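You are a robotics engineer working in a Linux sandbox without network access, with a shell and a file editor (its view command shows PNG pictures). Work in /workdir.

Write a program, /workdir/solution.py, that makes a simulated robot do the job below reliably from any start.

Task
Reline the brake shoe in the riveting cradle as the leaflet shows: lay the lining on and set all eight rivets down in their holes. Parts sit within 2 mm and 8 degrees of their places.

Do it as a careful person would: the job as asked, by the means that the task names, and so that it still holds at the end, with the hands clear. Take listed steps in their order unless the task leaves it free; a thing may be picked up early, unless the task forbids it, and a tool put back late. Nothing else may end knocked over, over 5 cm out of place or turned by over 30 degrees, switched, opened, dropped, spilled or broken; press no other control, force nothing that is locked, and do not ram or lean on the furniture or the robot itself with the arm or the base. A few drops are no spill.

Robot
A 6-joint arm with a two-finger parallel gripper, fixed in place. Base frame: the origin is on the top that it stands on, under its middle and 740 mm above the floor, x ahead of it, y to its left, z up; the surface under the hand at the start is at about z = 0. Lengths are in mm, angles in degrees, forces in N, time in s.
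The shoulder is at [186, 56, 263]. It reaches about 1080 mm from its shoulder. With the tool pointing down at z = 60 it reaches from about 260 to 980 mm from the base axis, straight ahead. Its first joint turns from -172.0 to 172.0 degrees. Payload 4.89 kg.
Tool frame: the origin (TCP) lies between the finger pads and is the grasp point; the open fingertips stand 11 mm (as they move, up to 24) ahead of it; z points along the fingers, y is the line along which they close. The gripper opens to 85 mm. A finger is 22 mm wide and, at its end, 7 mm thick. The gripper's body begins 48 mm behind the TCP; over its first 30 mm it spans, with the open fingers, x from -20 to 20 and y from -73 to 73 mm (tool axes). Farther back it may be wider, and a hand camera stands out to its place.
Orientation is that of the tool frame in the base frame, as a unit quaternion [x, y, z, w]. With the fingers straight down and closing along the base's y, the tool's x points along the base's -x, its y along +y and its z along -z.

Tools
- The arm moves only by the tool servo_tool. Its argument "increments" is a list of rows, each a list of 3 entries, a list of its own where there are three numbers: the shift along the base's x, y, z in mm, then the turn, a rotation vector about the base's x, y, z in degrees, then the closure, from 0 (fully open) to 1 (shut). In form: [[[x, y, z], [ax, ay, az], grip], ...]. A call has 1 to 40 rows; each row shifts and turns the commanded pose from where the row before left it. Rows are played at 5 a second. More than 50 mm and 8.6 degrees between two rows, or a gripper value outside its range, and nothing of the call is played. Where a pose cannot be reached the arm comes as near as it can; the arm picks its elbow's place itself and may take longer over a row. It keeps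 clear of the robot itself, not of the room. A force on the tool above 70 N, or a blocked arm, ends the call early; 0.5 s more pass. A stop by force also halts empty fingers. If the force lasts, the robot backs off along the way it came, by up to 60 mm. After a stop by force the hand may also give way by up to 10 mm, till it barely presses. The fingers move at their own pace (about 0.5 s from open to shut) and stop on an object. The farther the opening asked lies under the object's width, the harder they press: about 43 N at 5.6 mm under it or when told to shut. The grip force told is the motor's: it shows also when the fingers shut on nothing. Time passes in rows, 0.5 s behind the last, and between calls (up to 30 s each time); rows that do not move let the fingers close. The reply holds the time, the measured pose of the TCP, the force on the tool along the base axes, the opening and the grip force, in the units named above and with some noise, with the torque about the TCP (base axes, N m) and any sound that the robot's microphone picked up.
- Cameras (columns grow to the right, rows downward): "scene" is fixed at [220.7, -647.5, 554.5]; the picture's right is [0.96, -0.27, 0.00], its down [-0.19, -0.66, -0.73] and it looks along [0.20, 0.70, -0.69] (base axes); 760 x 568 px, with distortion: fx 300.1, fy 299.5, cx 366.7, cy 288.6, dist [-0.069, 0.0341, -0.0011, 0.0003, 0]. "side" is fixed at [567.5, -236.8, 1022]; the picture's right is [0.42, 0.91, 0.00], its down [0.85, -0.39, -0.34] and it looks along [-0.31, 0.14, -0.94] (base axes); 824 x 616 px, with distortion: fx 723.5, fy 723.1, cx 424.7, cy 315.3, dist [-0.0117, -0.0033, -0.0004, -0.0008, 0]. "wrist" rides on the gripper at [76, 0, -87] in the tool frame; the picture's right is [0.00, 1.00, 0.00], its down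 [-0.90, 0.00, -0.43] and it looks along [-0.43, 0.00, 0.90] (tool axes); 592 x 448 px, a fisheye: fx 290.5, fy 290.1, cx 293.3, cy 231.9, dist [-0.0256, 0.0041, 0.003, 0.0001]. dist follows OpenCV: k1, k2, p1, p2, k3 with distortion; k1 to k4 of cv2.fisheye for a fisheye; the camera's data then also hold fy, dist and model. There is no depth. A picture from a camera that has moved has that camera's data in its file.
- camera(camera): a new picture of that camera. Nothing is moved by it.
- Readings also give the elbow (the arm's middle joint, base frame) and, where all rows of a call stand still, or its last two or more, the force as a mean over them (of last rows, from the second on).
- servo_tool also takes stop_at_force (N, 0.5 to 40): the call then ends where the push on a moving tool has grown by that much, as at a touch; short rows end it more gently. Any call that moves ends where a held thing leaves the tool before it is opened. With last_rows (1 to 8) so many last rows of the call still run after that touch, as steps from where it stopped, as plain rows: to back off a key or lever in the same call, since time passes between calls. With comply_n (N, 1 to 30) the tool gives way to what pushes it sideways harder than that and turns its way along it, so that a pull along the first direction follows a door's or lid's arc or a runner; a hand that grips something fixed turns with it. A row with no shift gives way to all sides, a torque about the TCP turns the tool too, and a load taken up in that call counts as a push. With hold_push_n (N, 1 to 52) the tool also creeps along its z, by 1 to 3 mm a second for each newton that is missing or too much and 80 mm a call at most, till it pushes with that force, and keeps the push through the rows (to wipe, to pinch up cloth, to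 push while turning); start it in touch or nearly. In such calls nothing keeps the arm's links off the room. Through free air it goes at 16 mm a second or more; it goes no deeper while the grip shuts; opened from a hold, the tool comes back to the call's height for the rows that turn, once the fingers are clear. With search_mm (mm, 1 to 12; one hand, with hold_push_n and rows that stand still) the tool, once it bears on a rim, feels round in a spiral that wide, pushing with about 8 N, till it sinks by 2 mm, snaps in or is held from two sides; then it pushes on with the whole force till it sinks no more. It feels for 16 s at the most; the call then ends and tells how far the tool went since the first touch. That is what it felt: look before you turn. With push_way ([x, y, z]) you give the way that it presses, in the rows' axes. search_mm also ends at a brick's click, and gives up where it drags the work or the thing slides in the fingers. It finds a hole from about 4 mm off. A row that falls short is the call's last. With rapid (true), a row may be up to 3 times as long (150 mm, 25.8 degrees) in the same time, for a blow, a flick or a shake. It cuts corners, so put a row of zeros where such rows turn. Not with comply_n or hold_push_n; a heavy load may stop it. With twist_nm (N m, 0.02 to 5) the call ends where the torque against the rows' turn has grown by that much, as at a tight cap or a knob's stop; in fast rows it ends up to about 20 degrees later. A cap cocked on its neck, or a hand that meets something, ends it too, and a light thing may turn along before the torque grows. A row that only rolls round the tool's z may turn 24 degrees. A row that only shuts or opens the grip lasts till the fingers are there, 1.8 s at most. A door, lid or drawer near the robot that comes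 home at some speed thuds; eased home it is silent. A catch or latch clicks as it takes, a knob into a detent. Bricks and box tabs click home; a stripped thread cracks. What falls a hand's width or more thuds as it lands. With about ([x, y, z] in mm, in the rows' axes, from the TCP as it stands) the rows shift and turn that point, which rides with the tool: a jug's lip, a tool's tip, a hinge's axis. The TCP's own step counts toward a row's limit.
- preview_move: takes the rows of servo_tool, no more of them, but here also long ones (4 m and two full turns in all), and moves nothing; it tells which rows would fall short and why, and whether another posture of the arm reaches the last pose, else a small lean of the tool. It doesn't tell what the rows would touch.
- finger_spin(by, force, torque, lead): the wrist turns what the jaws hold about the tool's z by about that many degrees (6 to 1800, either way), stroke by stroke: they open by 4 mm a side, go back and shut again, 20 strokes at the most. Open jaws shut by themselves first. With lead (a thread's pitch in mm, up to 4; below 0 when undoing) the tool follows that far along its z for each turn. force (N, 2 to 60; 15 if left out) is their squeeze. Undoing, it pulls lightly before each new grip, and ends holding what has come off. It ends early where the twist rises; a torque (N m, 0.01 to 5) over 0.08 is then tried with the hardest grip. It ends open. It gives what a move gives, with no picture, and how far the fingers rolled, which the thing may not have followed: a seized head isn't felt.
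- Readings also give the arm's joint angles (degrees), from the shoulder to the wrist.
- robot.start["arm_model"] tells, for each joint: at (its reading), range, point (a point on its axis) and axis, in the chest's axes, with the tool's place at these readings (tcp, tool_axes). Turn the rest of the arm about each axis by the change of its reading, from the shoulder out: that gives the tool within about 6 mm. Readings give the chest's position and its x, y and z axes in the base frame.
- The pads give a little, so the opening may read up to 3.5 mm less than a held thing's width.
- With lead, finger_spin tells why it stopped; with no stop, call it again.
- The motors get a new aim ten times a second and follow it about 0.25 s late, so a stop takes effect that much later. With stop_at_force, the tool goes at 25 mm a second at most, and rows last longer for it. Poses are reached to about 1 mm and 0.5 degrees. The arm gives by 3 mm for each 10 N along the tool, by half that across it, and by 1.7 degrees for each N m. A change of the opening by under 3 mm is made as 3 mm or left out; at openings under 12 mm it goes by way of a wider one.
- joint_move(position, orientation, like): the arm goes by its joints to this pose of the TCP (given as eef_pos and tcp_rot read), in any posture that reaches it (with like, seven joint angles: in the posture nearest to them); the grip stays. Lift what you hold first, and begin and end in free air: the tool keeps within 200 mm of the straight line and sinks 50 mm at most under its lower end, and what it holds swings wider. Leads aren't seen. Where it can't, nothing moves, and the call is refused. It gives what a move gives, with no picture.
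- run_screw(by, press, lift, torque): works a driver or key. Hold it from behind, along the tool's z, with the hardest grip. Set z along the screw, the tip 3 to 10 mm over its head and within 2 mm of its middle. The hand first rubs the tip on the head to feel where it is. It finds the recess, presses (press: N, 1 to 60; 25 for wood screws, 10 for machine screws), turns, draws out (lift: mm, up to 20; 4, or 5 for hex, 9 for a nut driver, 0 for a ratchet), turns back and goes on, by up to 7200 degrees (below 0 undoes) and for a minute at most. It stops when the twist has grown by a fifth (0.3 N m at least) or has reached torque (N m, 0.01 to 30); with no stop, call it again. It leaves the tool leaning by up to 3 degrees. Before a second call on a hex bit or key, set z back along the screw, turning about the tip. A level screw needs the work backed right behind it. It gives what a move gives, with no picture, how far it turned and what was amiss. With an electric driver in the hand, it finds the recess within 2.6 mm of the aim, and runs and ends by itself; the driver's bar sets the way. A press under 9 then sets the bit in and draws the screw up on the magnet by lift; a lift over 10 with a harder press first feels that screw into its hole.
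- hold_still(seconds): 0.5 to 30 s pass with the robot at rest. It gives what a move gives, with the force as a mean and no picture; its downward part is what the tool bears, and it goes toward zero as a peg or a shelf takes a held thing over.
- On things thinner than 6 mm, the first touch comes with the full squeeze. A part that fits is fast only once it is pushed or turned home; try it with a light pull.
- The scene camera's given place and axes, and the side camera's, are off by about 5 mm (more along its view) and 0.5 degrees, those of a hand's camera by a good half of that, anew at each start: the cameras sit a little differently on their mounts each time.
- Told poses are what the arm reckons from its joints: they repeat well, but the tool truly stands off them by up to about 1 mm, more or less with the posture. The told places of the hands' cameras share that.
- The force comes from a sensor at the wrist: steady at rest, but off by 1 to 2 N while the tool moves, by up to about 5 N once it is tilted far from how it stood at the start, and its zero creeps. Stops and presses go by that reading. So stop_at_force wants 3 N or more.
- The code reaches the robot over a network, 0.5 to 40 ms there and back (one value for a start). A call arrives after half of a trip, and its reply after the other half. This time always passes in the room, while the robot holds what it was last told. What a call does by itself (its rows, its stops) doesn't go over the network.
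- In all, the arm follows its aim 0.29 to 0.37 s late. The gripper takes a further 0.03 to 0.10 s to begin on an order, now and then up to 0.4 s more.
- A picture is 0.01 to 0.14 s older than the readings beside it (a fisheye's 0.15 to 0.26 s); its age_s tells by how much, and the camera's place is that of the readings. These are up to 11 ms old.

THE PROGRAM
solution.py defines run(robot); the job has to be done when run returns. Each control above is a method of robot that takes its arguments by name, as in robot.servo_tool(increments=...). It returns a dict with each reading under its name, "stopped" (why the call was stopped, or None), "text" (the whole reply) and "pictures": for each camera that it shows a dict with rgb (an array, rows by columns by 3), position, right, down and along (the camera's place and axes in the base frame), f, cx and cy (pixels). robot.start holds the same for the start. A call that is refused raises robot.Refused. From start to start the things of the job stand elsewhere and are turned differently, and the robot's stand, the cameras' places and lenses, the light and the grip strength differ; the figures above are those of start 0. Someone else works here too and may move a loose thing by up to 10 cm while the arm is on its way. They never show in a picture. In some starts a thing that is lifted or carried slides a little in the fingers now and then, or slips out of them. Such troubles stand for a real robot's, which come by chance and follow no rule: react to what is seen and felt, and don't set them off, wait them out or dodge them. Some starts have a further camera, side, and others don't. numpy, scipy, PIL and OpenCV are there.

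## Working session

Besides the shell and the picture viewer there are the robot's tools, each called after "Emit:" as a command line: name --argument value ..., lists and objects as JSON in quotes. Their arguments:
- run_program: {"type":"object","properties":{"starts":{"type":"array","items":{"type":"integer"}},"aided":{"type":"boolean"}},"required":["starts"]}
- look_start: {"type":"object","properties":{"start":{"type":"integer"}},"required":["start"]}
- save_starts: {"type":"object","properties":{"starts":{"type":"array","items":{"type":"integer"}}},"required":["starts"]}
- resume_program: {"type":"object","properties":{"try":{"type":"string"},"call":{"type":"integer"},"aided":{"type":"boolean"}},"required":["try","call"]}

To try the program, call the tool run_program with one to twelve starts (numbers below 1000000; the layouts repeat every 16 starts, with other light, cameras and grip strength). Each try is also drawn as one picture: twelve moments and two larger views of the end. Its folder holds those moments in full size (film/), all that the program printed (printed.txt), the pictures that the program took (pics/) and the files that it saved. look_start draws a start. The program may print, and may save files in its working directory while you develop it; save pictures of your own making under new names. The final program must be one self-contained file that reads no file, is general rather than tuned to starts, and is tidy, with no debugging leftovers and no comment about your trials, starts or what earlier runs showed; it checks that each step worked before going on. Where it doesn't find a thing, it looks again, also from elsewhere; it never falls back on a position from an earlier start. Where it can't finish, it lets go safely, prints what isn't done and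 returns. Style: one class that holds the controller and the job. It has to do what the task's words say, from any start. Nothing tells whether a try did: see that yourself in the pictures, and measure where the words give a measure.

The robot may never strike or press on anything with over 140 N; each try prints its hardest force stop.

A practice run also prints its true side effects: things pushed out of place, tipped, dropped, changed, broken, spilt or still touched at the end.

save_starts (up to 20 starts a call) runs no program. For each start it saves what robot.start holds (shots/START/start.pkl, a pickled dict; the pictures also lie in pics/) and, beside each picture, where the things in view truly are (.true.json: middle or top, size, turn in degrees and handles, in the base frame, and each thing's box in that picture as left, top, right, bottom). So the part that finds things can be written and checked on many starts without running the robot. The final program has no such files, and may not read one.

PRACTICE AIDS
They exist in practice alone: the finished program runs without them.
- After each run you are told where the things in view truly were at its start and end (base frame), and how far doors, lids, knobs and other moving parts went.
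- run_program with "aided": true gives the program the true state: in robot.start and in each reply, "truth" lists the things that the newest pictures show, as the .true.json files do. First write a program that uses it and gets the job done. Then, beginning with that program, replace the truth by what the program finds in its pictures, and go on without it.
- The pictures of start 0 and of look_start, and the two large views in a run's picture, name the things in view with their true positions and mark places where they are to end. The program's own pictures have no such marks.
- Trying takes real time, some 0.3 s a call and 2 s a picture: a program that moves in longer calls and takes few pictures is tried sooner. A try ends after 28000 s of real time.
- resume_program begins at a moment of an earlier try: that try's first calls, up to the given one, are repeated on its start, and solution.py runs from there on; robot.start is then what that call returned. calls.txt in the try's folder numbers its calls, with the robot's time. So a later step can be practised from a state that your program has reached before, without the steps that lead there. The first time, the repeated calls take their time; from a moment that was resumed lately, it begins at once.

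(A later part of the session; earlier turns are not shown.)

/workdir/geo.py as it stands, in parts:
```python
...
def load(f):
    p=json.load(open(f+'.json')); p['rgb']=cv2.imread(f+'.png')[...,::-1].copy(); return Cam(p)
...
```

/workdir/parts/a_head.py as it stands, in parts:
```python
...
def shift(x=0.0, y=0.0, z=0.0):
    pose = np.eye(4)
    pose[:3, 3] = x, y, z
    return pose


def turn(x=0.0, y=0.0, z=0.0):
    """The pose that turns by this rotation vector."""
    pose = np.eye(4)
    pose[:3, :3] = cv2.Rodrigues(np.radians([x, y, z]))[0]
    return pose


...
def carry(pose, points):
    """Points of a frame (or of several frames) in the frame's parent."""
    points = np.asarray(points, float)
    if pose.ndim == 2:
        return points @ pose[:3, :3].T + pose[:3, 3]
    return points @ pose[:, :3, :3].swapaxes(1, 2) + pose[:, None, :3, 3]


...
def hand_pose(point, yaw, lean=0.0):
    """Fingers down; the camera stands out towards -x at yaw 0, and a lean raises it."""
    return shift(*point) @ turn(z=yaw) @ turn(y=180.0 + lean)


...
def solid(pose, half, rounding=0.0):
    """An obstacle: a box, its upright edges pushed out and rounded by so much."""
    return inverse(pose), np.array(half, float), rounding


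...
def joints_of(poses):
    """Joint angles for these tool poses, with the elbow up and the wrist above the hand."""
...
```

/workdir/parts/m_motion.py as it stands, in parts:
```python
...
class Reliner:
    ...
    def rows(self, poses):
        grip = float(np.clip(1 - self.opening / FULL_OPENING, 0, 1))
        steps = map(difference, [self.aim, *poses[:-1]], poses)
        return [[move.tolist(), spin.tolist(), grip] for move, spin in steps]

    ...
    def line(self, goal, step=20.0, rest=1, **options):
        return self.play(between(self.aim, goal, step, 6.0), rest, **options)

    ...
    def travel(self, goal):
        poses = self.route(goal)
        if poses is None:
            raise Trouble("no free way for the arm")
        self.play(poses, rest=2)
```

```bash
cd /workdir && cat parts/m_motion.py && cat solution.py && cat geo.py && cat fit0.py
```

```text
# ---------------------------------------------------------------- the job

class Reliner:
    """The controller, what it knows of the bench, and the job."""

    def __init__(self, robot):
        self.robot = robot
        self.reading = robot.start
        self.aim = self.pose()
        self.opening = FULL_OPENING
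        self.load = np.zeros((0, 4))
        self.obstacles = {}
        self.mount = np.eye(4)

    # ------------------------------------------------------------ moving

    def pose(self):
        pose = shift(*self.reading["eef_pos"])
        pose[:3, :3] = Rotation.from_quat(self.reading["tcp_rot"]).as_matrix()
        return pose

    def rows(self, poses):
        grip = float(np.clip(1 - self.opening / FULL_OPENING, 0, 1))
        steps = map(difference, [self.aim, *poses[:-1]], poses)
        return [[move.tolist(), spin.tolist(), grip] for move, spin in steps]

    def play(self, poses, rest=1, **options):
        """Run through the poses, a row each. Tell whether a force ended the move early."""
        poses = list(poses) + [poses[-1]] * rest
        for first in range(0, len(poses), 40):
            part = poses[first:first + 40]
            self.reading = self.robot.servo_tool(increments=self.rows(part), **options)
            self.aim = part[-1]
            move, spin = difference(self.aim, self.pose())
            short = np.linalg.norm(move) > 6 or np.linalg.norm(spin) > 3
            if self.reading["stopped"] or short:
                self.aim = self.pose()
                if self.reading["stopped"] and options:
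                    return True
                raise Trouble(self.reading["stopped"] or "the arm fell short of its aim")
        return False

    def line(self, goal, step=20.0, rest=1, **options):
        return self.play(between(self.aim, goal, step, 6.0), rest, **options)

    def grip(self, opening):
        self.opening = opening
        self.play([self.aim], rest=3)
        return self.reading["opening"]

    def room(self, poses, opening, ignore=(), load=None):
        """For each pose, the least distance of hand, load and wrist from the bench's things."""
        spheres = np.vstack([hand_spheres(opening), self.load if load is None else load])
        wrists = arm_of(joints_of(poses))[2]
        points = np.concatenate([carry(poses, spheres[:, :3]), wrists], 1)
        radii = np.concatenate([spheres[:, 3], [60.0] * 3])
        distance = points[..., 2].copy()
        for name, solids in self.obstacles.items():
            if name not in ignore:
                for obstacle in solids:
                    np.minimum(distance, solid_distance(points, obstacle), out=distance)
        return (distance - radii).min(1)

    def in_reach(self, poses):
        """Ask the robot whether it can run through these poses."""
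        picked = np.unique(np.linspace(0, len(poses) - 1, 40).round().astype(int))
        try:
            reply = self.robot.preview_move(increments=self.rows([poses[i] for i in picked]))
        except self.robot.Refused:
            return False
        return "fall short" not in reply["text"]

    @staticmethod
    def sweep(stops):
        """Poses along the joints' straight way through the stops, none too far for a row."""
        joints = joints_of(np.array(stops))
        poses = []
        for start, end in zip(joints[:-1], joints[1:]):
            fine = arm_of(np.linspace(start, end, 21))[0]
            steps = [difference(a, b) for a, b in zip(fine[:-1], fine[1:])]
            need = max(max(np.linalg.norm(move) / 40, np.linalg.norm(spin) / 7.5)
                       for move, spin in steps)
            poses += list(arm_of(np.linspace(start, end, int(20 * need) + 2)[1:])[0])
        return np.array(poses)

    @staticmethod
    def perch(pose, height, reach):
        """An upright pose aloft, near the given one and with the hand's joint turned alike."""
        joints = joints_of(pose[None])[0]
        way = unit(pose[:2, 3] - SHOULDER[:2])
        upright = hand_pose((*(SHOULDER[:2] + reach * way), height), 0.0)
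        upright_joints = joints_of(upright[None])
        upright_joints[0, 5] = joints[5]
        return arm_of(upright_joints)[0][0]

    def route(self, goal):
        """A way to the goal that keeps clear of the bench's things and the robot, or None."""
        ends = np.array([self.aim, goal])
        spheres = np.vstack([hand_spheres(self.opening), self.load])
        least_room = min(20.0, self.room(ends, self.opening).min() - 2)
        least_body = min(0.0, body_room(ends, spheres).min() - 1)
        choices = [[]]
        for height, reach in ((200, 320), (260, 330), (200, 380), (330, 350), (380, 420)):
            out, back = self.perch(self.aim, height, reach), self.perch(goal, height, reach)
            choices += [[back], [out], [out, back]]
        for vias in choices:
            poses = self.sweep([self.aim, *vias, goal])
            if (body_room(poses, spheres).min() >= least_body
                    and self.room(poses, self.opening).min() >= least_room
                    and self.in_reach(poses)):
                return poses
        return None

    def travel(self, goal):
        poses = self.route(goal)
        if poses is None:
            raise Trouble("no free way for the arm")
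        self.play(poses, rest=2)
exec(open('/workdir/parts/a_head.py').read()); exec(open('/workdir/parts/m_motion.py').read())
import pickle
def run(robot):
    a=Reliner(robot); log=[]; T={}
    def pic(n):
        r=robot.camera(camera='wrist'); p=r['pictures']['wrist']
        log.append((n,{k:v for k,v in a.reading.items() if k not in('pictures','truth')},p,r['truth']))
        for t in r['truth']: T[t['name'],tuple(t['centre'])]=t
    a.line(shift(z=390-a.aim[2,3]+1)@a.aim,40)
    a.travel(hand_pose((400,0,380),0)); pic('over')
    get=lambda n:[t for k,t in T.items() if n in k[0]]
    c=get('cradle')[0]; C=shift(*c['centre'][:2],0)@turn(z=c['yaw']); yaw=c['yaw']+90
    a.obstacles={'c':[solid(C,(125,55,110))],'l':[solid(C@shift(0,260,0),(260,110,270))]}
    for u,g in ((270,85),(40,50),(-200,25)):
        a.opening=g; a.travel(hand_pose(carry(C,(u,55,285)),yaw)); pic('survey')
    a.opening=85
    l=get('new brake')[0]
    a.travel(hand_pose((*l['centre'][:2],190),l['yaw'])); pic('lining')
    a.travel(hand_pose((*l['centre'][:2],115),l['yaw'])); pic('lining')
    a.travel(hand_pose(carry(C,(0,70,170)),yaw)); pic('cradle')
    a.opening=70
    a.travel(hand_pose(carry(C,(25,25,175)),yaw-90)); pic('cradle')
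    rng=np.random.default_rng(int(abs(robot.start['eef_pos'][0])*10))
    rv=get('brass'); rv.sort(key=lambda t:-t['tilt']+rng.random())
    a.opening=30
    a.obstacles['l']=[solid(C@shift(0,290,0),(260,110,270))]
    for t in rv[:4]:
        for h in (110,60)+((80,) if t['tilt'] else ()):
            for k in range(200):
                G=hand_pose(t['centre'],rng.uniform(-180,180),rng.choice([0,10,-10,15,20]))@shift(z=-h-15)
                if body_room(G[None],hand_spheres(30))[0]>3 and a.room(G[None],30)[0]>12 and G[0,3]<9999:
                    try: a.travel(G); pic('rivet')
                    except Trouble as e: print(e)
                    break
    pickle.dump((log,list(T.values())),open('log.pkl','wb'))
import numpy as np, cv2, json
from scipy.spatial.transform import Rotation as Rot
class Cam:
    def __init__(s,p):
        s.p=np.array(p['position'],float)
        M=np.array([p['right'],p['down'],p['along']],float); u,_,vt=np.linalg.svd(M); s.R=u@vt
        s.f=np.array([p['f'],p.get('fy',p['f'])]); s.c=np.array([p['cx'],p['cy']]); s.k=np.array(p.get('dist',[0]*5),float); s.fish=p.get('model')=='fisheye'
        s.rgb=p.get('rgb')
    def proj(s,X):
        q=(np.asarray(X,float)-s.p)@s.R.T
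        if s.fish:
            r=np.hypot(q[...,0],q[...,1])+1e-9; t=np.arctan2(r,q[...,2]); t2=t*t
            d=t*(1+t2*(s.k[0]+t2*(s.k[1]+t2*(s.k[2]+t2*s.k[3]))))
            return q[...,:2]*(d/r)[...,None]*s.f+s.c
        x=q[...,0]/q[...,2]; y=q[...,1]/q[...,2]; r2=x*x+y*y; k=s.k
        g=1+r2*(k[0]+r2*(k[1]+r2*k[4]))
        return np.stack([x*g+2*k[2]*x*y+k[3]*(r2+2*x*x), y*g+k[2]*(r2+2*y*y)+2*k[3]*x*y],-1)*s.f+s.c
    def ray(s,uv):
        uv=np.asarray(uv,float); m=(uv-s.c)/s.f
        if s.fish:
            d=np.linalg.norm(m,axis=-1)+1e-12; t=d.copy()
            for _ in range(8):
                t2=t*t; t=d/(1+t2*(s.k[0]+t2*(s.k[1]+t2*(s.k[2]+t2*s.k[3]))))
            q=np.concatenate([m*(np.sin(t)/d)[...,None],np.cos(t)[...,None]],-1)
        else:
            K=np.array([[s.f[0],0,s.c[0]],[0,s.f[1],s.c[1]],[0,0,1]])
            m=cv2.undistortPoints(uv.reshape(-1,1,2),K,s.k).reshape(uv.shape)
            q=np.concatenate([m,np.ones(m.shape[:-1]+(1,))],-1); q/=np.linalg.norm(q,axis=-1,keepdims=True)
        return q@s.R
    def onz(s,uv,z):
        d=s.ray(uv); return s.p+d*((z-s.p[2])/d[...,2])[...,None]
def load(f):
    p=json.load(open(f+'.json')); p['rgb']=cv2.imread(f+'.png')[...,::-1].copy(); return Cam(p)
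def tri(obs):
    A=np.zeros((3,3)); b=np.zeros(3)
    for c,uv in obs:
        d=c.ray(uv); P=np.eye(3)-np.outer(d,d); A+=P; b+=P@c.p
    X=np.linalg.solve(A,b)
    return X,[round(float(np.linalg.norm(c.proj(X)-uv)),1) for c,uv in obs]
import sys,glob,copy
from geo import *
from scipy.optimize import least_squares
np.set_printoptions(precision=2,suppress=True,linewidth=150)
def corr(c,m):
    d=copy.copy(c); d.p=c.p+c.R.T@m[:3]; d.R=Rot.from_rotvec(m[3:6],degrees=True).as_matrix()@c.R; return d
def frame(x):
    return Rot.from_euler('z',x[3],degrees=True).as_matrix(), np.array(x[:3])
N=32; t=np.arange(N)*2*np.pi/N
def rims(x):
    # x: cx,cy,ztop,yaw,R,a1,a2,w,r ; local x along
    M,o=frame(x); R,a1,a2,w,r=x[4:9]; out=[]; nr=[]
    for a in np.radians([-a2,-a1,a1,a2]):
        for s in (-w,w):
            u=r*np.cos(t); v=s+r*np.sin(t); h=np.sqrt(R*R-u*u)
            out.append(np.stack([h*np.sin(a)+u*np.cos(a),v,h*np.cos(a)-u*np.sin(a)-R],1)); nr.append([np.sin(a),0,np.cos(a)])
    return np.array(out)@M.T+o, np.array(nr)@M.T
def measure(c,uv,nrm,rng):
    s=np.arange(-rng-1,rng+1.01,.25)
    P=(uv[:,None]+nrm[:,None]*s[None,:,None]).astype(np.float32)
    g=cv2.remap(c.sm,P[...,0],P[...,1],cv2.INTER_CUBIC)
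    d=np.linalg.norm(g[:,4:]-g[:,:-4],axis=2); s=s[2:-2]
    k=np.argmax(d*np.exp(-.5*(s/rng)**2),1).clip(1,len(s)-2); i=np.arange(len(k))
    a,b,e=d[i,k-1],d[i,k],d[i,k+1]; off=s[k]+.25*np.clip(.5*(a-e)/(a-2*b+e-1e-9),-1,1)
    return off,b
def prep(f):
    c=load(f[:-4]); c.name=f; c.sm=cv2.GaussianBlur(np.sqrt(c.rgb.astype(np.float32)*255),(0,0),.6); return c
if __name__=='__main__':
    g=lambda r,l:[prep(f'runs/{r}_start0/pics/{i:03d}_wrist.png') for i in l]
    S=g('002',(3,5,8,10,12))+g('003',(5,40,43,45,47,50,52,54,56,59,61))
    L=g('002',(14,17))+g('003',(65,67,70,72,74,77,79,81))
    x=np.array([310,-75,100,-90,160,9.5,29,16,4.3, 286,213,52,-98,170,9.5,29,16,9, 0,0,0,0,0,0.])
    x[[0,1,2]]=[312,-76.5,103]; x[11]=56; x[9]=287.5;x[10]=212
    for it,rng in enumerate((7,6,5,4,3,2,2,1.5,1.5,1.5)):
        obs=[]
        for k,cs in ((0,S),(9,L)):
            X,nr=rims(x[k:k+9])
            for c in cs:
                d=corr(c,x[18:]); uv=d.proj(X); v=d.p-X.mean(1); v/=np.linalg.norm(v,axis=1,keepdims=True)
                ok=((v*nr).sum(1)>.6)&(uv[...,1].max(1)<(290 if 1 else 0))&(uv[...,1].min(1)>5)&(np.linalg.norm(uv-c.c,axis=2).max(1)<280)
                if not ok.any(): continue
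                tg=np.roll(uv,-1,1)-np.roll(uv,1,1); n=np.stack([tg[...,1],-tg[...,0]],-1); n/=np.linalg.norm(n,axis=2,keepdims=True)
                u=uv[ok].reshape(-1,2); n=n[ok].reshape(-1,2)
                off,w=measure(c,u,n,rng)
                obs.append((k,c,ok,u+n*off[:,None],n,np.minimum(w/12,1)))
        def res(x):
            XX={k:rims(x[k:k+9])[0] for k in (0,9)}
            return np.concatenate([((corr(c,x[18:]).proj(XX[k][ok]).reshape(-1,2)-q)*n).sum(1)*w for k,c,ok,q,n,w in obs])
        free=np.ones(len(x),bool)
        if it<4: free[[8,17]]=False
        def rr(z): y=x.copy(); y[free]=z; return res(y)
        r=least_squares(rr,x[free],loss='cauchy',f_scale=rng/4); x[free]=r.x
        print(x,np.median(abs(r.fun)).round(3))
    np.save('x0.npy',x)
    for k,c,ok,q,n,w in obs:
        e=(corr(c,x[18:]).proj(rims(x[k:k+9])[0][ok]).reshape(-1,2)-q); e=(e*n).sum(1)
        sh=least_squares(lambda z:(e+n@z)*w,[0,0],loss='cauchy',f_scale=.4).x
        print(c.name[5:8],c.name[-13:-10],ok.sum(),np.median(abs(e)).round(2),sh,end=' | ')
```

```bash
cd /workdir && cat mont.py && ls runs runs/007_start19 runs/007_start19/pics && python3 mont.py runs/007_start19/pics/*wrist.png -s 0.62 -c 5 -o v/a.png
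```

```text
import cv2,numpy as np,sys
def mont(files,out,cols=2,scale=1.5,crop=None,gain=1.0):
    ims=[]
    for f in files:
        im=cv2.imread(f) if isinstance(f,str) else f
        if crop: im=im[crop[1]:crop[3],crop[0]:crop[2]]
        im=cv2.resize(im,None,fx=scale,fy=scale,interpolation=cv2.INTER_CUBIC)
        if gain!=1: im=(255*(im/255.)**(1/gain)).astype(np.uint8)
        if isinstance(f,str): cv2.putText(im,'/'.join(f.split('/')[-3::2]),(3,14),0,0.45,(0,255,255),1)
        ims.append(im)
    h=max(i.shape[0] for i in ims); w=max(i.shape[1] for i in ims)
    ims=[cv2.copyMakeBorder(i,0,h-i.shape[0],0,w-i.shape[1],0) for i in ims]
    while len(ims)%cols: ims.append(np.zeros_like(ims[0]))
    cv2.imwrite(out,np.vstack([np.hstack(ims[i:i+cols]) for i in range(0,len(ims),cols)]))
if __name__=='__main__':
    import argparse
    a=argparse.ArgumentParser(); a.add_argument('files',nargs='+'); a.add_argument('-c',type=int,default=2); a.add_argument('-s',type=float,default=1.3); a.add_argument('--crop',type=int,nargs=4); a.add_argument('-g',type=float,default=1.0); a.add_argument('-o',default='v/a.png')
    a=a.parse_args(); mont(a.files,a.o,a.c,a.s,a.crop,a.g)
runs:
002_start0
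003_start0
004_start0
005_start0
006_start0
007_start19
007_start20
007_start21
007_start27

runs/007_start19:
calls.txt
film
film.png
log.pkl
pics
printed.txt
solution.py

runs/007_start19/pics:
000_scene.json
000_scene.png
000_side.json
000_side.png
000_wrist.json
000_wrist.png
004_wrist.json
004_wrist.png
008_wrist.json
008_wrist.png
011_wrist.json
011_wrist.png
015_wrist.json
015_wrist.png
018_wrist.json
018_wrist.png
022_wrist.json
022_wrist.png
025_wrist.json
025_wrist.png
029_wrist.json
029_wrist.png
032_wrist.json
032_wrist.png
035_wrist.json
035_wrist.png
039_wrist.json
039_wrist.png
043_wrist.json
043_wrist.png
047_wrist.json
047_wrist.png
051_wrist.json
051_wrist.png
054_wrist.json
054_wrist.png
```

View /workdir/v/a.png

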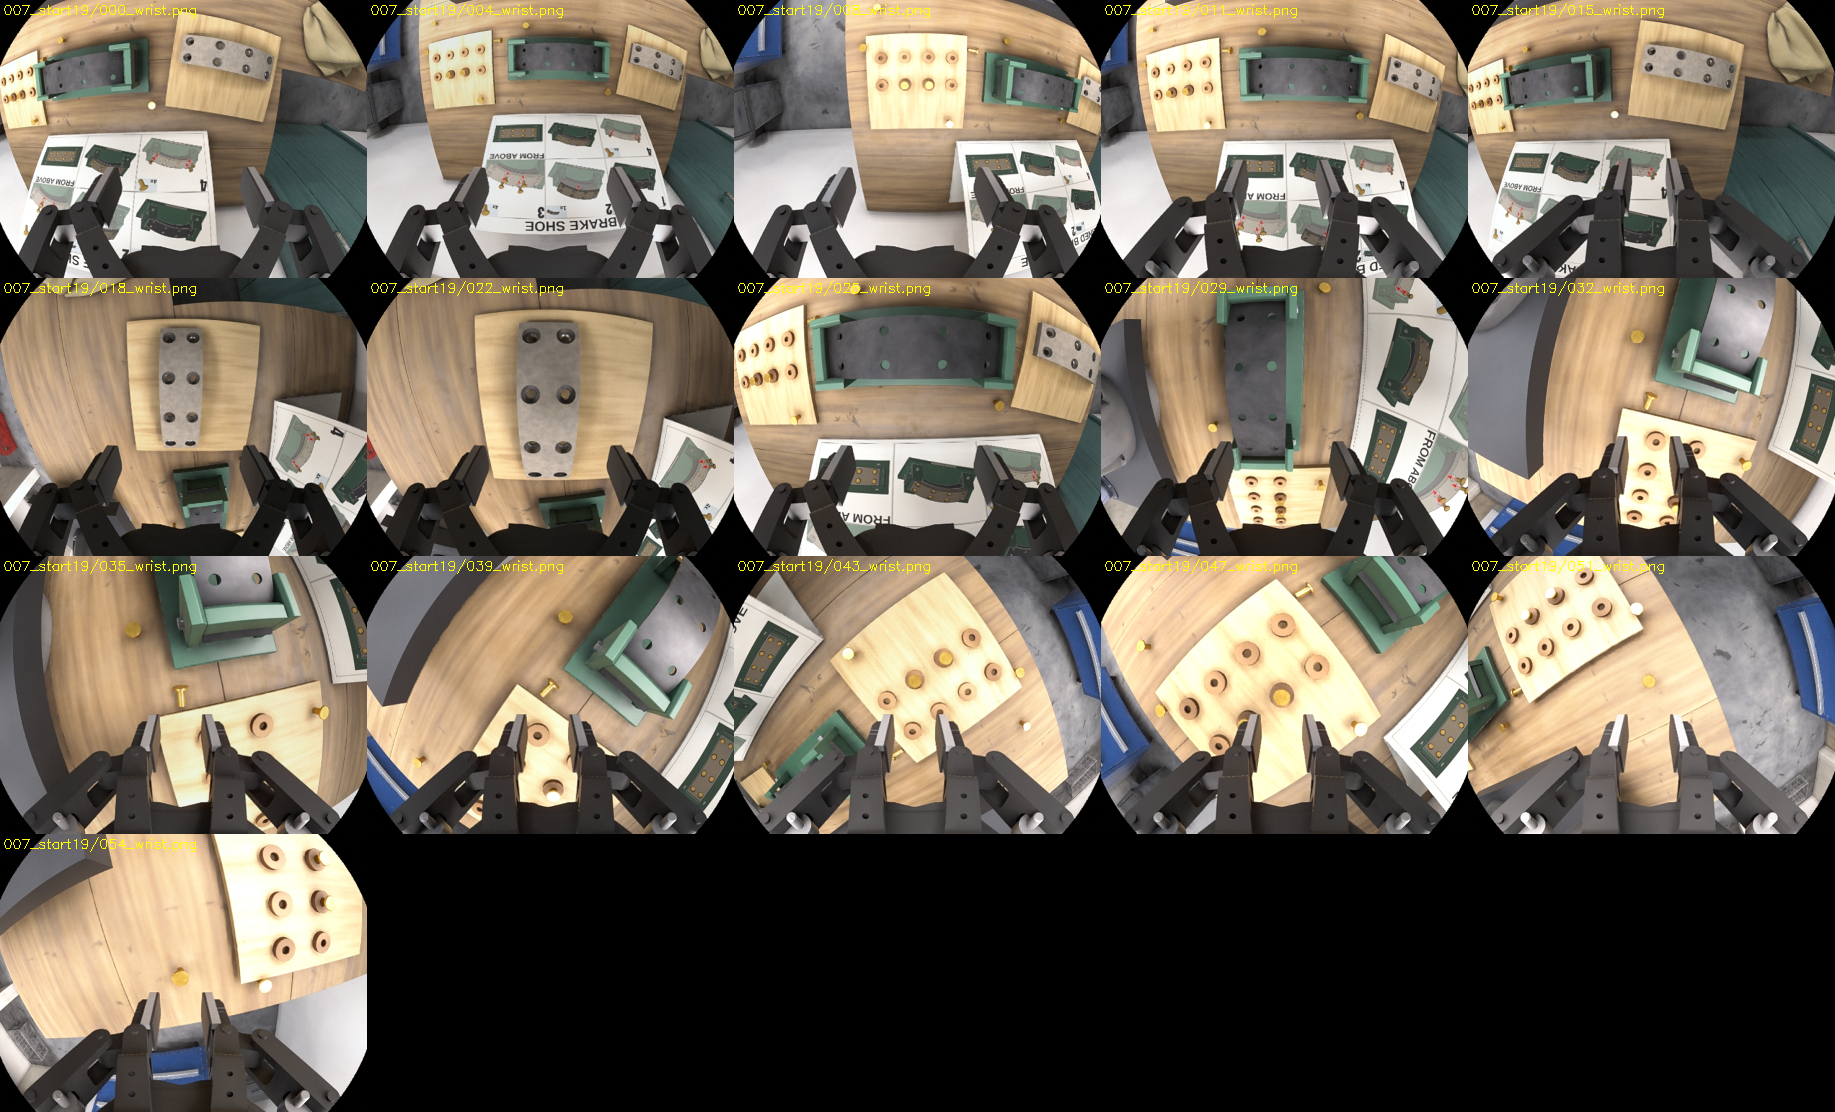

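```bash
cd /workdir && python3 mont.py runs/007_start20/pics/*wrist.png -s 0.62 -c 5 -o v/a.png; python3 mont.py runs/007_start21/pics/*wrist.png -s 0.62 -c 5 -o v/b.png; python3 -c "
import pickle
log,T=pickle.load(open('runs/007_start27/log.pkl','rb'))
" ; ls runs/007_start27/pics; cat runs/007_start27/calls.txt; python3 -c "
import json
for t in json.load(open('shots/11/pics/000_scene.true.json')): print(t)" | cut -c1-260
```

```text
000_scene.json
000_scene.png
000_side.json
000_side.png
000_wrist.json
000_wrist.png
004_wrist.json
004_wrist.png
008_wrist.json
008_wrist.png
012_wrist.json
012_wrist.png
1 1.2 s servo_tool
2 1.2 s preview_move
3 4.9 s servo_tool
4 5.0 s camera
5 5.0 s preview_move
6 7.5 s servo_tool
7 7.6 s camera
8 7.6 s preview_move
9 10.1 s servo_tool
10 10.2 s camera
11 10.2 s preview_move
12 10.3 s preview_move
13 10.4 s preview_move
14 10.4 s preview_move
15 10.4 s preview_move
time_s
thingsTraceback (most recent call last):
  File "<string>", line 3, in <module>
    log,T=pickle.load(open('runs/007_start27/log.pkl','rb'))
                      ~~~~^^^^^^^^^^^^^^^^^^^^^^^^^^^^^^^^^
FileNotFoundError: [Errno 2] No such file or directory: 'runs/007_start27/log.pkl'
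```

View /workdir/v/a.png

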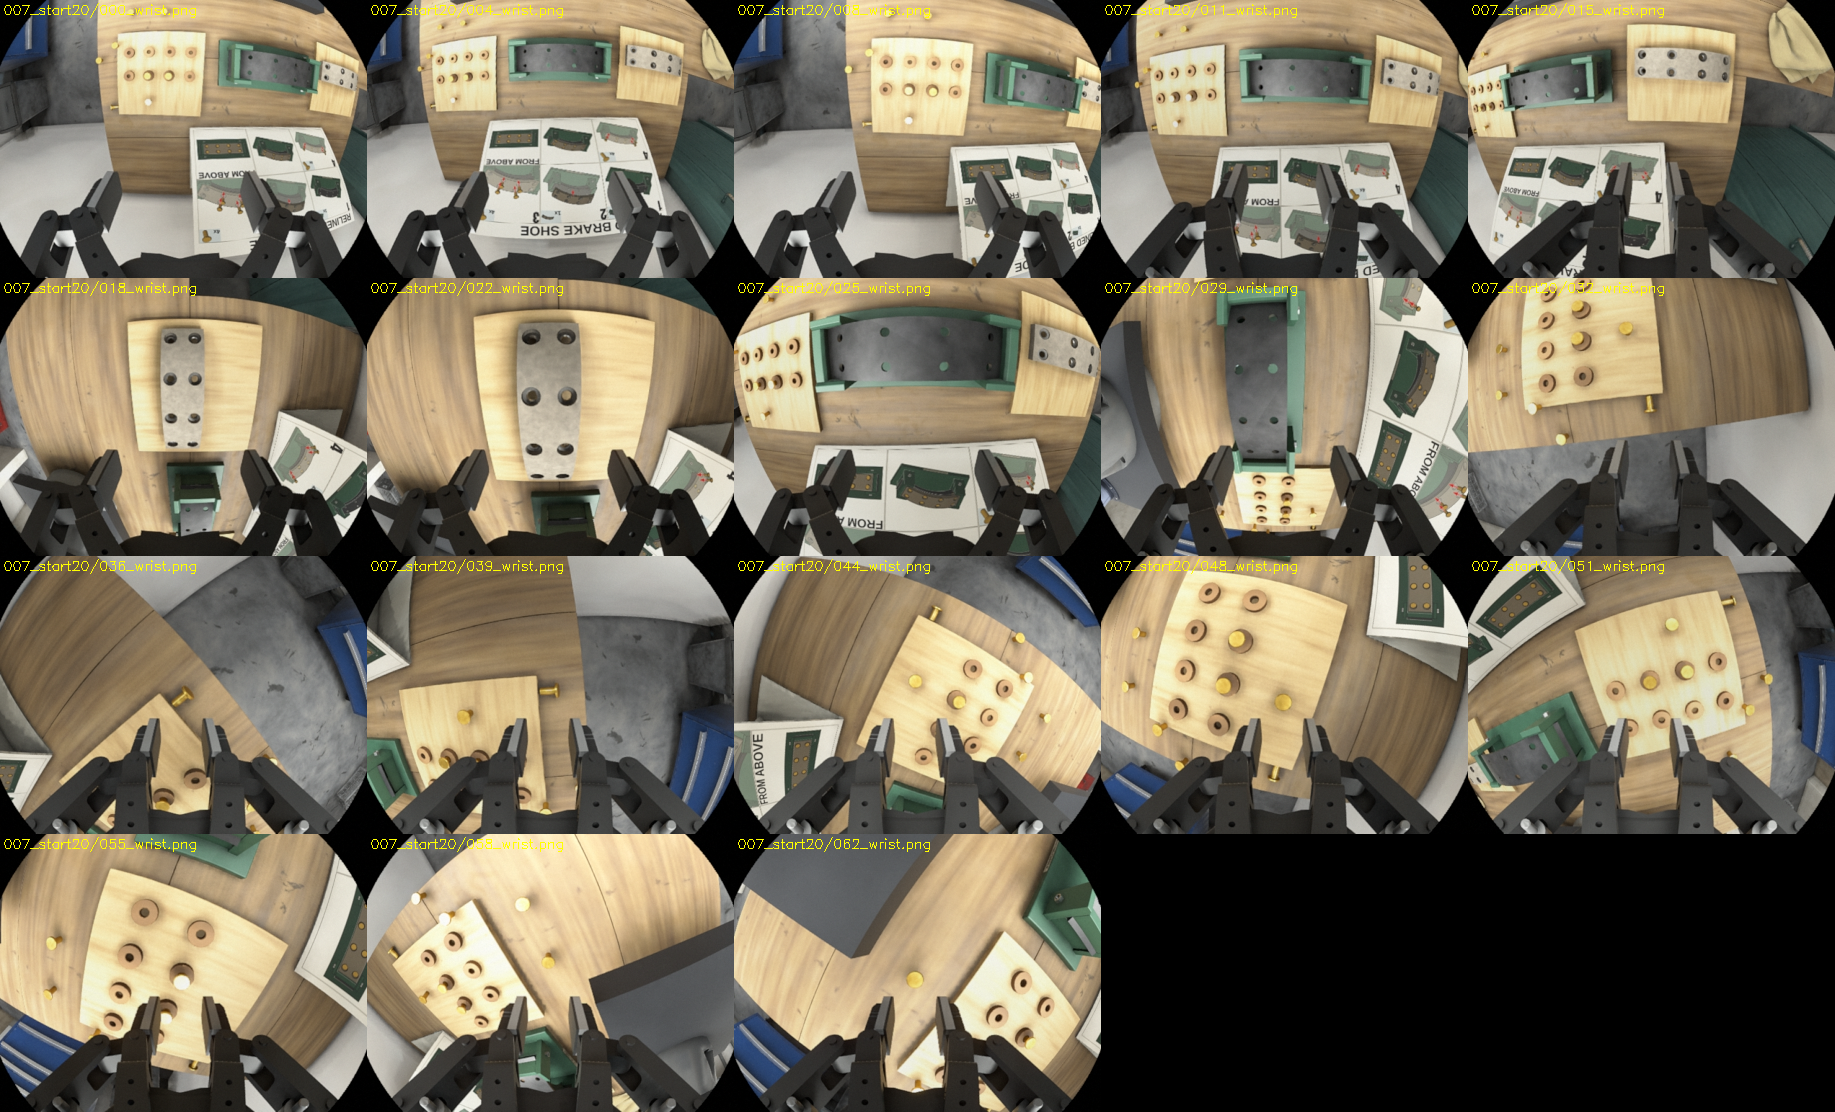

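View /workdir/v/b.png

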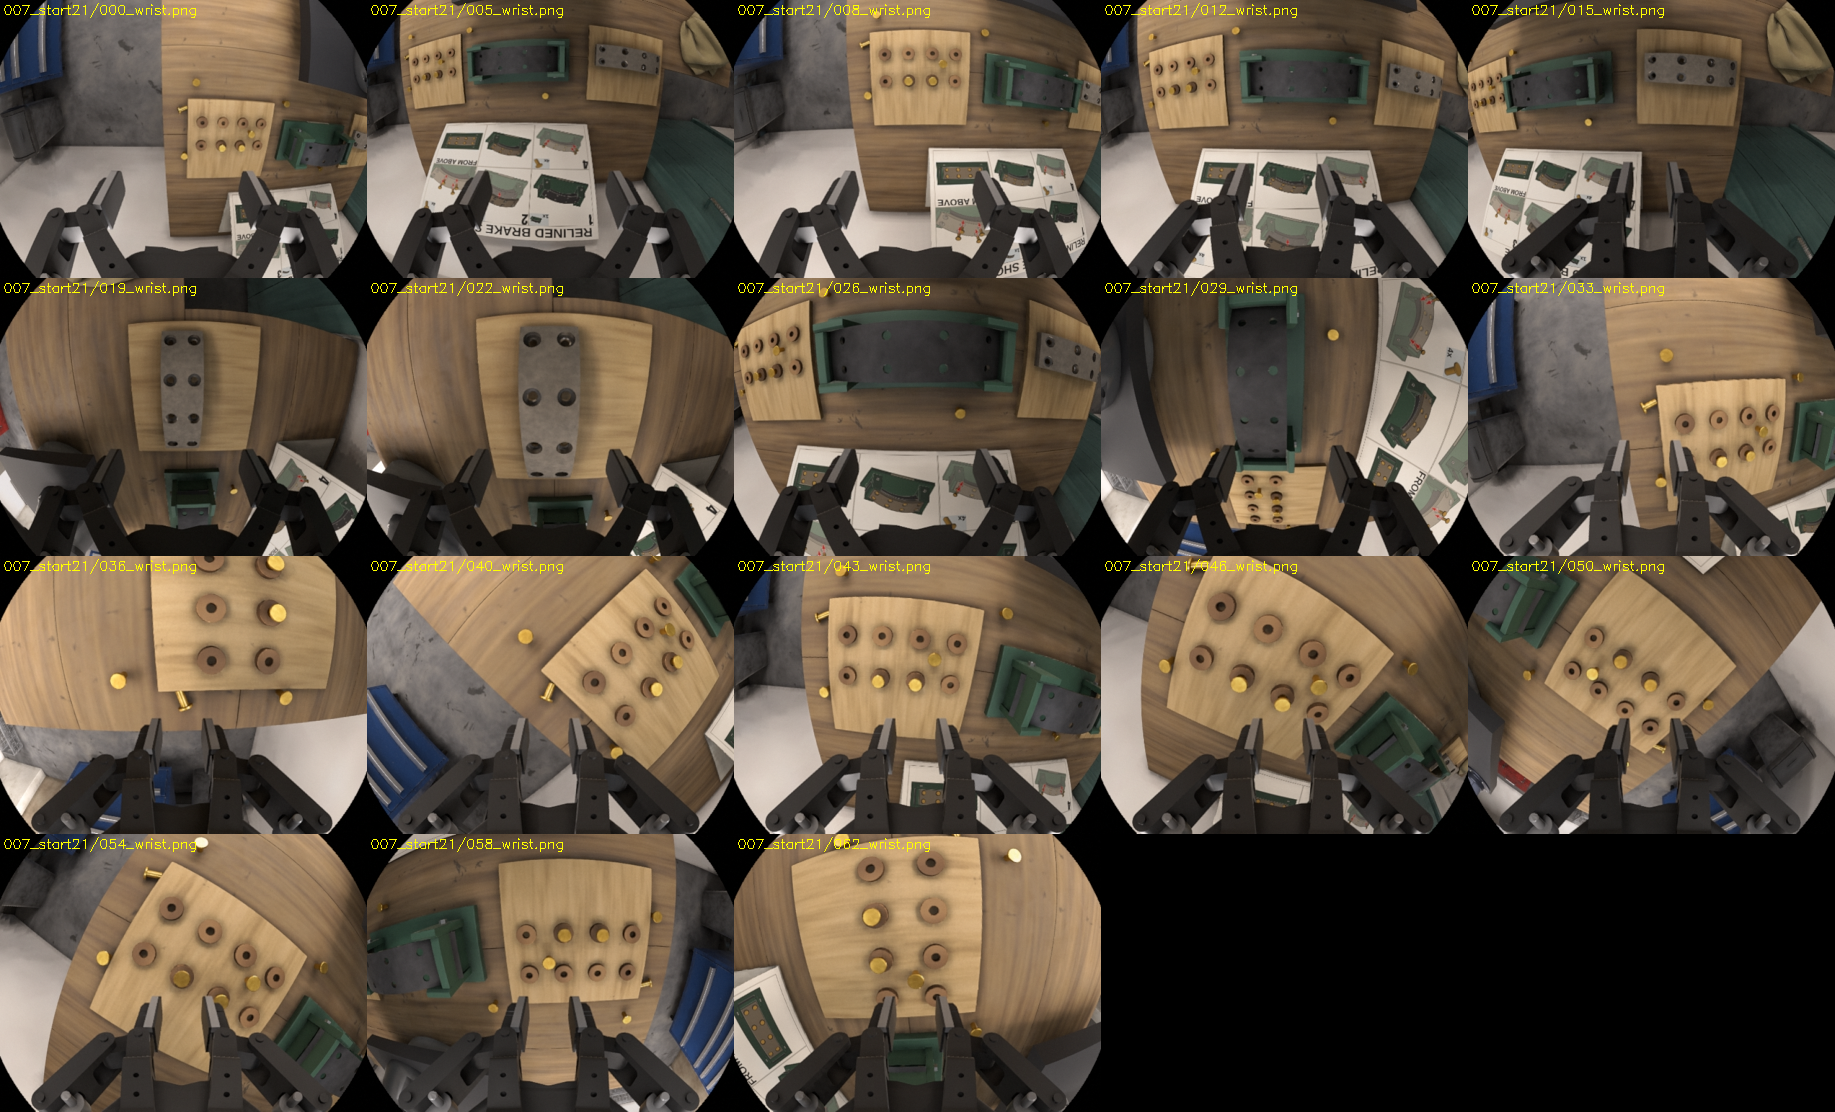

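```bash
cd /workdir && cat > solution.py <<'EOF'
exec(open('/workdir/parts/a_head.py').read()); exec(open('/workdir/parts/m_motion.py').read())
import pickle
class A(Reliner):
    def in_reach(self, poses):
        picked = np.unique(np.linspace(0, len(poses) - 1, 40).round().astype(int))
        reply = self.robot.preview_move(increments=self.rows([poses[i] for i in picked]))
        if "fall short" in reply["text"]:
            print(reply['text'][:700]); print(joints_of(poses[[0,len(poses)//2,-1]]).round(0), len(poses))
        return "fall short" not in reply["text"]
def run(robot):
    a=A(robot); log=[]; T={}
    def pic(n):
        r=robot.camera(camera='wrist'); p=r['pictures']['wrist']
        log.append((n,{k:v for k,v in a.reading.items() if k not in('pictures','truth')},p,r['truth']))
        for t in r['truth']: T[t['name'],tuple(t['centre'])]=t
    def go(G,n):
        try: a.travel(G); pic(n)
        except Trouble as e: print(n,e)
    a.line(shift(z=390-a.aim[2,3]+1)@a.aim,40)
    a.travel(hand_pose((400,0,380),0)); pic('over')
    get=lambda n:[t for k,t in T.items() if n in k[0]]
    c=get('cradle')[0]; C=shift(*c['centre'][:2],0)@turn(z=c['yaw']); yaw=c['yaw']+90
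    a.obstacles={'c':[solid(C,(125,55,110))],'l':[solid(C@shift(0,260,0),(260,110,270))]}
    for u,g in ((270,85),(40,50),(-200,25)):
        a.opening=g; go(hand_pose(carry(C,(u,55,285)),yaw),'survey')
    a.opening=85
    l=get('new brake')[0]
    go(hand_pose((*l['centre'][:2],190),l['yaw']),'lining')
    go(hand_pose((*l['centre'][:2],115),l['yaw']),'lining')
    go(hand_pose(carry(C,(0,70,170)),yaw),'cradle')
    pickle.dump((log,list(T.values())),open('log.pkl','wb'))
EOF
```

```text
(no output)
```

Emit:
run_program --starts '[27]' --aided true

```text
start 27: the program ran to its end; ended at 20 s after 24 calls; force stops 0; side effects: none; picture: runs/008_start27/film.png
truly, at the start (base frame, mm): new brake lining middle [53.0, 356.0, 32.0], turned -45.0 degrees; brass rivet middle [195.0, 109.0, 10.0], turned 122.0 degrees; brass rivet middle [576.0, -66.0, 10.0], turned 143.0 degrees; brass rivet middle [532.0, -102.0, 22.0], turned -16.0 degrees; brass rivet middle [474.0, 14.0, 22.0], turned -41.0 degrees; brass rivet middle [433.0, -72.0, 22.0], turned -133.0 degrees; brass rivet middle [508.0, -16.0, 22.0], turned -41.0 degrees; brass rivet middle [460.0, -124.0, 10.0], turned -52.0 degrees; brass rivet middle [505.0, 111.0, 22.0], turned -52.0 degrees; relining leaflet middle [435.0, 384.0, 133.0], turned -45.0 degrees; riveting cradle middle [272.0, 166.0, 49.0], turned -45.0 degrees; lining board middle [67.0, 371.0, 6.0], turned -45.0 degrees
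truly, at the end (base frame, mm): new brake lining middle [53.0, 356.0, 32.0], turned -45.0 degrees; brass rivet middle [195.0, 109.0, 10.0], turned 122.0 degrees; brass rivet middle [576.0, -66.0, 10.0], turned 143.0 degrees; brass rivet middle [532.0, -102.0, 22.0], turned -16.0 degrees; brass rivet middle [474.0, 14.0, 22.0], turned -41.0 degrees; brass rivet middle [433.0, -72.0, 22.0], turned -133.0 degrees; brass rivet middle [508.0, -16.0, 22.0], turned -41.0 degrees; brass rivet middle [460.0, -124.0, 10.0], turned -52.0 degrees; brass rivet middle [505.0, 111.0, 22.0], turned -52.0 degrees; riveting cradle middle [272.0, 166.0, 49.0], turned -45.0 degrees; relining leaflet middle [435.0, 384.0, 133.0], turned -45.0 degrees; rivet board middle [488.0, -4.0, 10.0], turned -41.0 degrees; lining board middle [67.0, 371.0, 6.0], turned -45.0 degrees
would fall short: row 10 (row 10: the arm would meet the robot's body; short by 38.0 mm and 0.0 degrees; no clear posture reaches the last pose from here; it does with the tool turned by [-11.0, -11.0, 0.0] degrees about the base axes)
[[  8. -22. 136. 114.  90. -37.]
 [ 26. -18. 137. 119.  90. -18.]
 [ 51. -18. 129. 111.  90.   6.]] 10
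would fall short: row 11 (row 11: the arm would meet the robot's body; short by 10.0 mm and 0.0 degrees; no clear posture reaches the last pose from here; it does with the tool turned by [-11.0, -11.0, 0.0] degrees about the base axes)
[[ 14. -21. 133. 111.  90. -31.]
 [ 41. -11. 135. 123.  90.  -5.]
 [ 51. -18. 129. 111.  90.   6.]] 11
would fall short: row 12 (row 12: the arm would meet the robot's body; short by 26.0 mm and 1.0 degrees; no clear posture reaches the last pose from here; it does with the tool turned by [-11.0, -11.0, 0.0] degrees about the base axes)
[[ 13. -22. 130. 108.  90. -32.]
 [ 44. -15. 115. 101.  90.  -4.]
 [ 51. -18. 129. 111.  90.   6.]] 12
would fall short: row 12 (row 12: the arm would meet the robot's body; short by 28.0 mm and 1.0 degrees; no clear posture reaches the last pose from here; it does with the tool turned by [-11.0, -11.0, 0.0] degrees about the base axes)
[[ 10. -21. 127. 106.  90. -37.]
 [ 28. -14. 117. 103.  90. -21.]
 [ 51. -18. 129. 111.  90.   6.]] 12
would fall short: row 15 (row 15: the arm would meet the robot's body; short by 25.0 mm and 1.0 degrees; no clear posture reaches the last pose from here; it does with the tool turned by [-11.0, -11.0, 0.0] degrees about the base axes)
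[[ 10. -21. 127. 106.  90. -37.]
 [ 34. -12. 110.  98.  90. -15.]
 [ 51. -18. 129. 111.  90.   6.]] 15
survey no free way for the arm
```

```bash
cd /workdir && python3 - <<'EOF'
import json,glob,pickle
for s in range(16):
    T={}
    for f in glob.glob(f'shots/{s}/pics/*.true.json'):
        for t in json.load(open(f))['things']: T[t['name'],tuple(t['centre'])]=t
    if s==3:
        for t in T.values(): print(t)
    else:
        for t in T.values():
            if t.get('tilt'): print(s,t)
for s in (19,20,21):
    log,T=pickle.load(open(f'runs/007_start{s}/log.pkl','rb'))
    print(s,len([t for t in T if 'brass' in t['name']]))
EOF
```

```text
{'name': 'new brake lining', 'centre': [293.0, 307.0, 32.0], 'size': [188.0, 56.0, 40.0], 'yaw': -98.0, 'tilt': 0, 'foot_top_z': [12.0, 52.0], 'box': [398, 204, 429, 258]}
{'name': 'brass rivet', 'centre': [256.0, -127.0, 6.0], 'size': [16.0, 16.0, 21.0], 'yaw': 170.0, 'tilt': 77, 'foot_top_z': [-6.0, 17.0], 'box': [394, 375, 403, 386]}
{'name': 'brass rivet', 'centre': [392.0, 155.0, 10.0], 'size': [16.0, 16.0, 21.0], 'yaw': -168.0, 'tilt': 0, 'foot_top_z': [0.0, 21.0], 'box': [454, 272, 461, 280]}
{'name': 'brass rivet', 'centre': [224.0, -53.0, 10.0], 'size': [16.0, 16.0, 21.0], 'yaw': 32.0, 'tilt': 0, 'foot_top_z': [0.0, 21.0], 'box': [380, 341, 387, 351]}
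{'name': 'brass rivet', 'centre': [332.0, -217.0, 22.0], 'size': [16.0, 16.0, 21.0], 'yaw': -90.0, 'tilt': 0, 'foot_top_z': [12.0, 33.0], 'box': [436, 418, 446, 428]}
{'name': 'brass rivet', 'centre': [168.0, -317.0, 10.0], 'size': [16.0, 16.0, 21.0], 'yaw': 104.0, 'tilt': 0, 'foot_top_z': [0.0, 21.0], 'box': [338, 472, 347, 483]}
{'name': 'brass rivet', 'centre': [332.0, -263.0, 22.0], 'size': [16.0, 16.0, 21.0], 'yaw': -90.0, 'tilt': 0, 'foot_top_z': [12.0, 33.0], 'box': [437, 444, 447, 454]}
{'name': 'brass rivet', 'centre': [252.0, -345.0, 10.0], 'size': [16.0, 16.0, 21.0], 'yaw': -135.0, 'tilt': 0, 'foot_top_z': [0.0, 21.0], 'box': [389, 494, 399, 505]}
{'name': 'brass rivet', 'centre': [409.0, -174.0, 22.0], 'size': [16.0, 16.0, 21.0], 'yaw': 101.0, 'tilt': 0, 'foot_top_z': [12.0, 33.0], 'box': [478, 398, 486, 409]}
{'name': 'relining leaflet', 'centre': [552.0, 62.0, 133.0], 'size': [420.0, 193.0, 265.0], 'yaw': -89.0, 'tilt': 0, 'foot_top_z': [0.0, 265.0], 'box': [476, 158, 658, 404]}
{'name': 'riveting cradle', 'centre': [310.0, 25.0, 49.0], 'size': [250.0, 110.0, 98.0], 'yaw': -90.0, 'tilt': 0, 'foot_top_z': [0.0, 98.0], 'box': [397, 258, 454, 372]}
{'name': 'rivet board', 'centre': [327.0, -240.0, 10.0], 'size': [200.0, 200.0, 20.0], 'yaw': -90.0, 'tilt': 0, 'foot_top_z': [0.0, 20.0], 'box': [378, 385, 503, 507]}
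4 {'name': 'brass rivet', 'centre': [414.0, -350.0, 6.0], 'size': [16.0, 16.0, 21.0], 'yaw': 8.0, 'tilt': 77, 'foot_top_z': [-7.0, 19.0], 'box': [517, 235, 522, 240]}
5 {'name': 'brass rivet', 'centre': [238.0, -446.0, 6.0], 'size': [16.0, 16.0, 21.0], 'yaw': 68.0, 'tilt': 77, 'foot_top_z': [-6.0, 17.0], 'box': [169, 270, 175, 275]}
8 {'name': 'brass rivet', 'centre': [202.0, -404.0, 6.0], 'size': [16.0, 16.0, 21.0], 'yaw': -90.0, 'tilt': 77, 'foot_top_z': [-6.0, 17.0], 'box': [340, 334, 351, 346]}
9 {'name': 'brass rivet', 'centre': [205.0, -390.0, 6.0], 'size': [16.0, 16.0, 21.0], 'yaw': 109.0, 'tilt': 77, 'foot_top_z': [-7.0, 19.0]}
19 8
20 8
21 8
```

```bash
cd /workdir && python3 mont.py runs/007_start19/pics/035_wrist.png runs/007_start20/pics/036_wrist.png runs/007_start21/pics/036_wrist.png runs/007_start19/pics/047_wrist.png runs/007_start20/pics/058_wrist.png runs/007_start21/pics/062_wrist.png -s 3 -c 3 --crop 190 150 400 380 -o v/a.png
```

```text
(no output)
```

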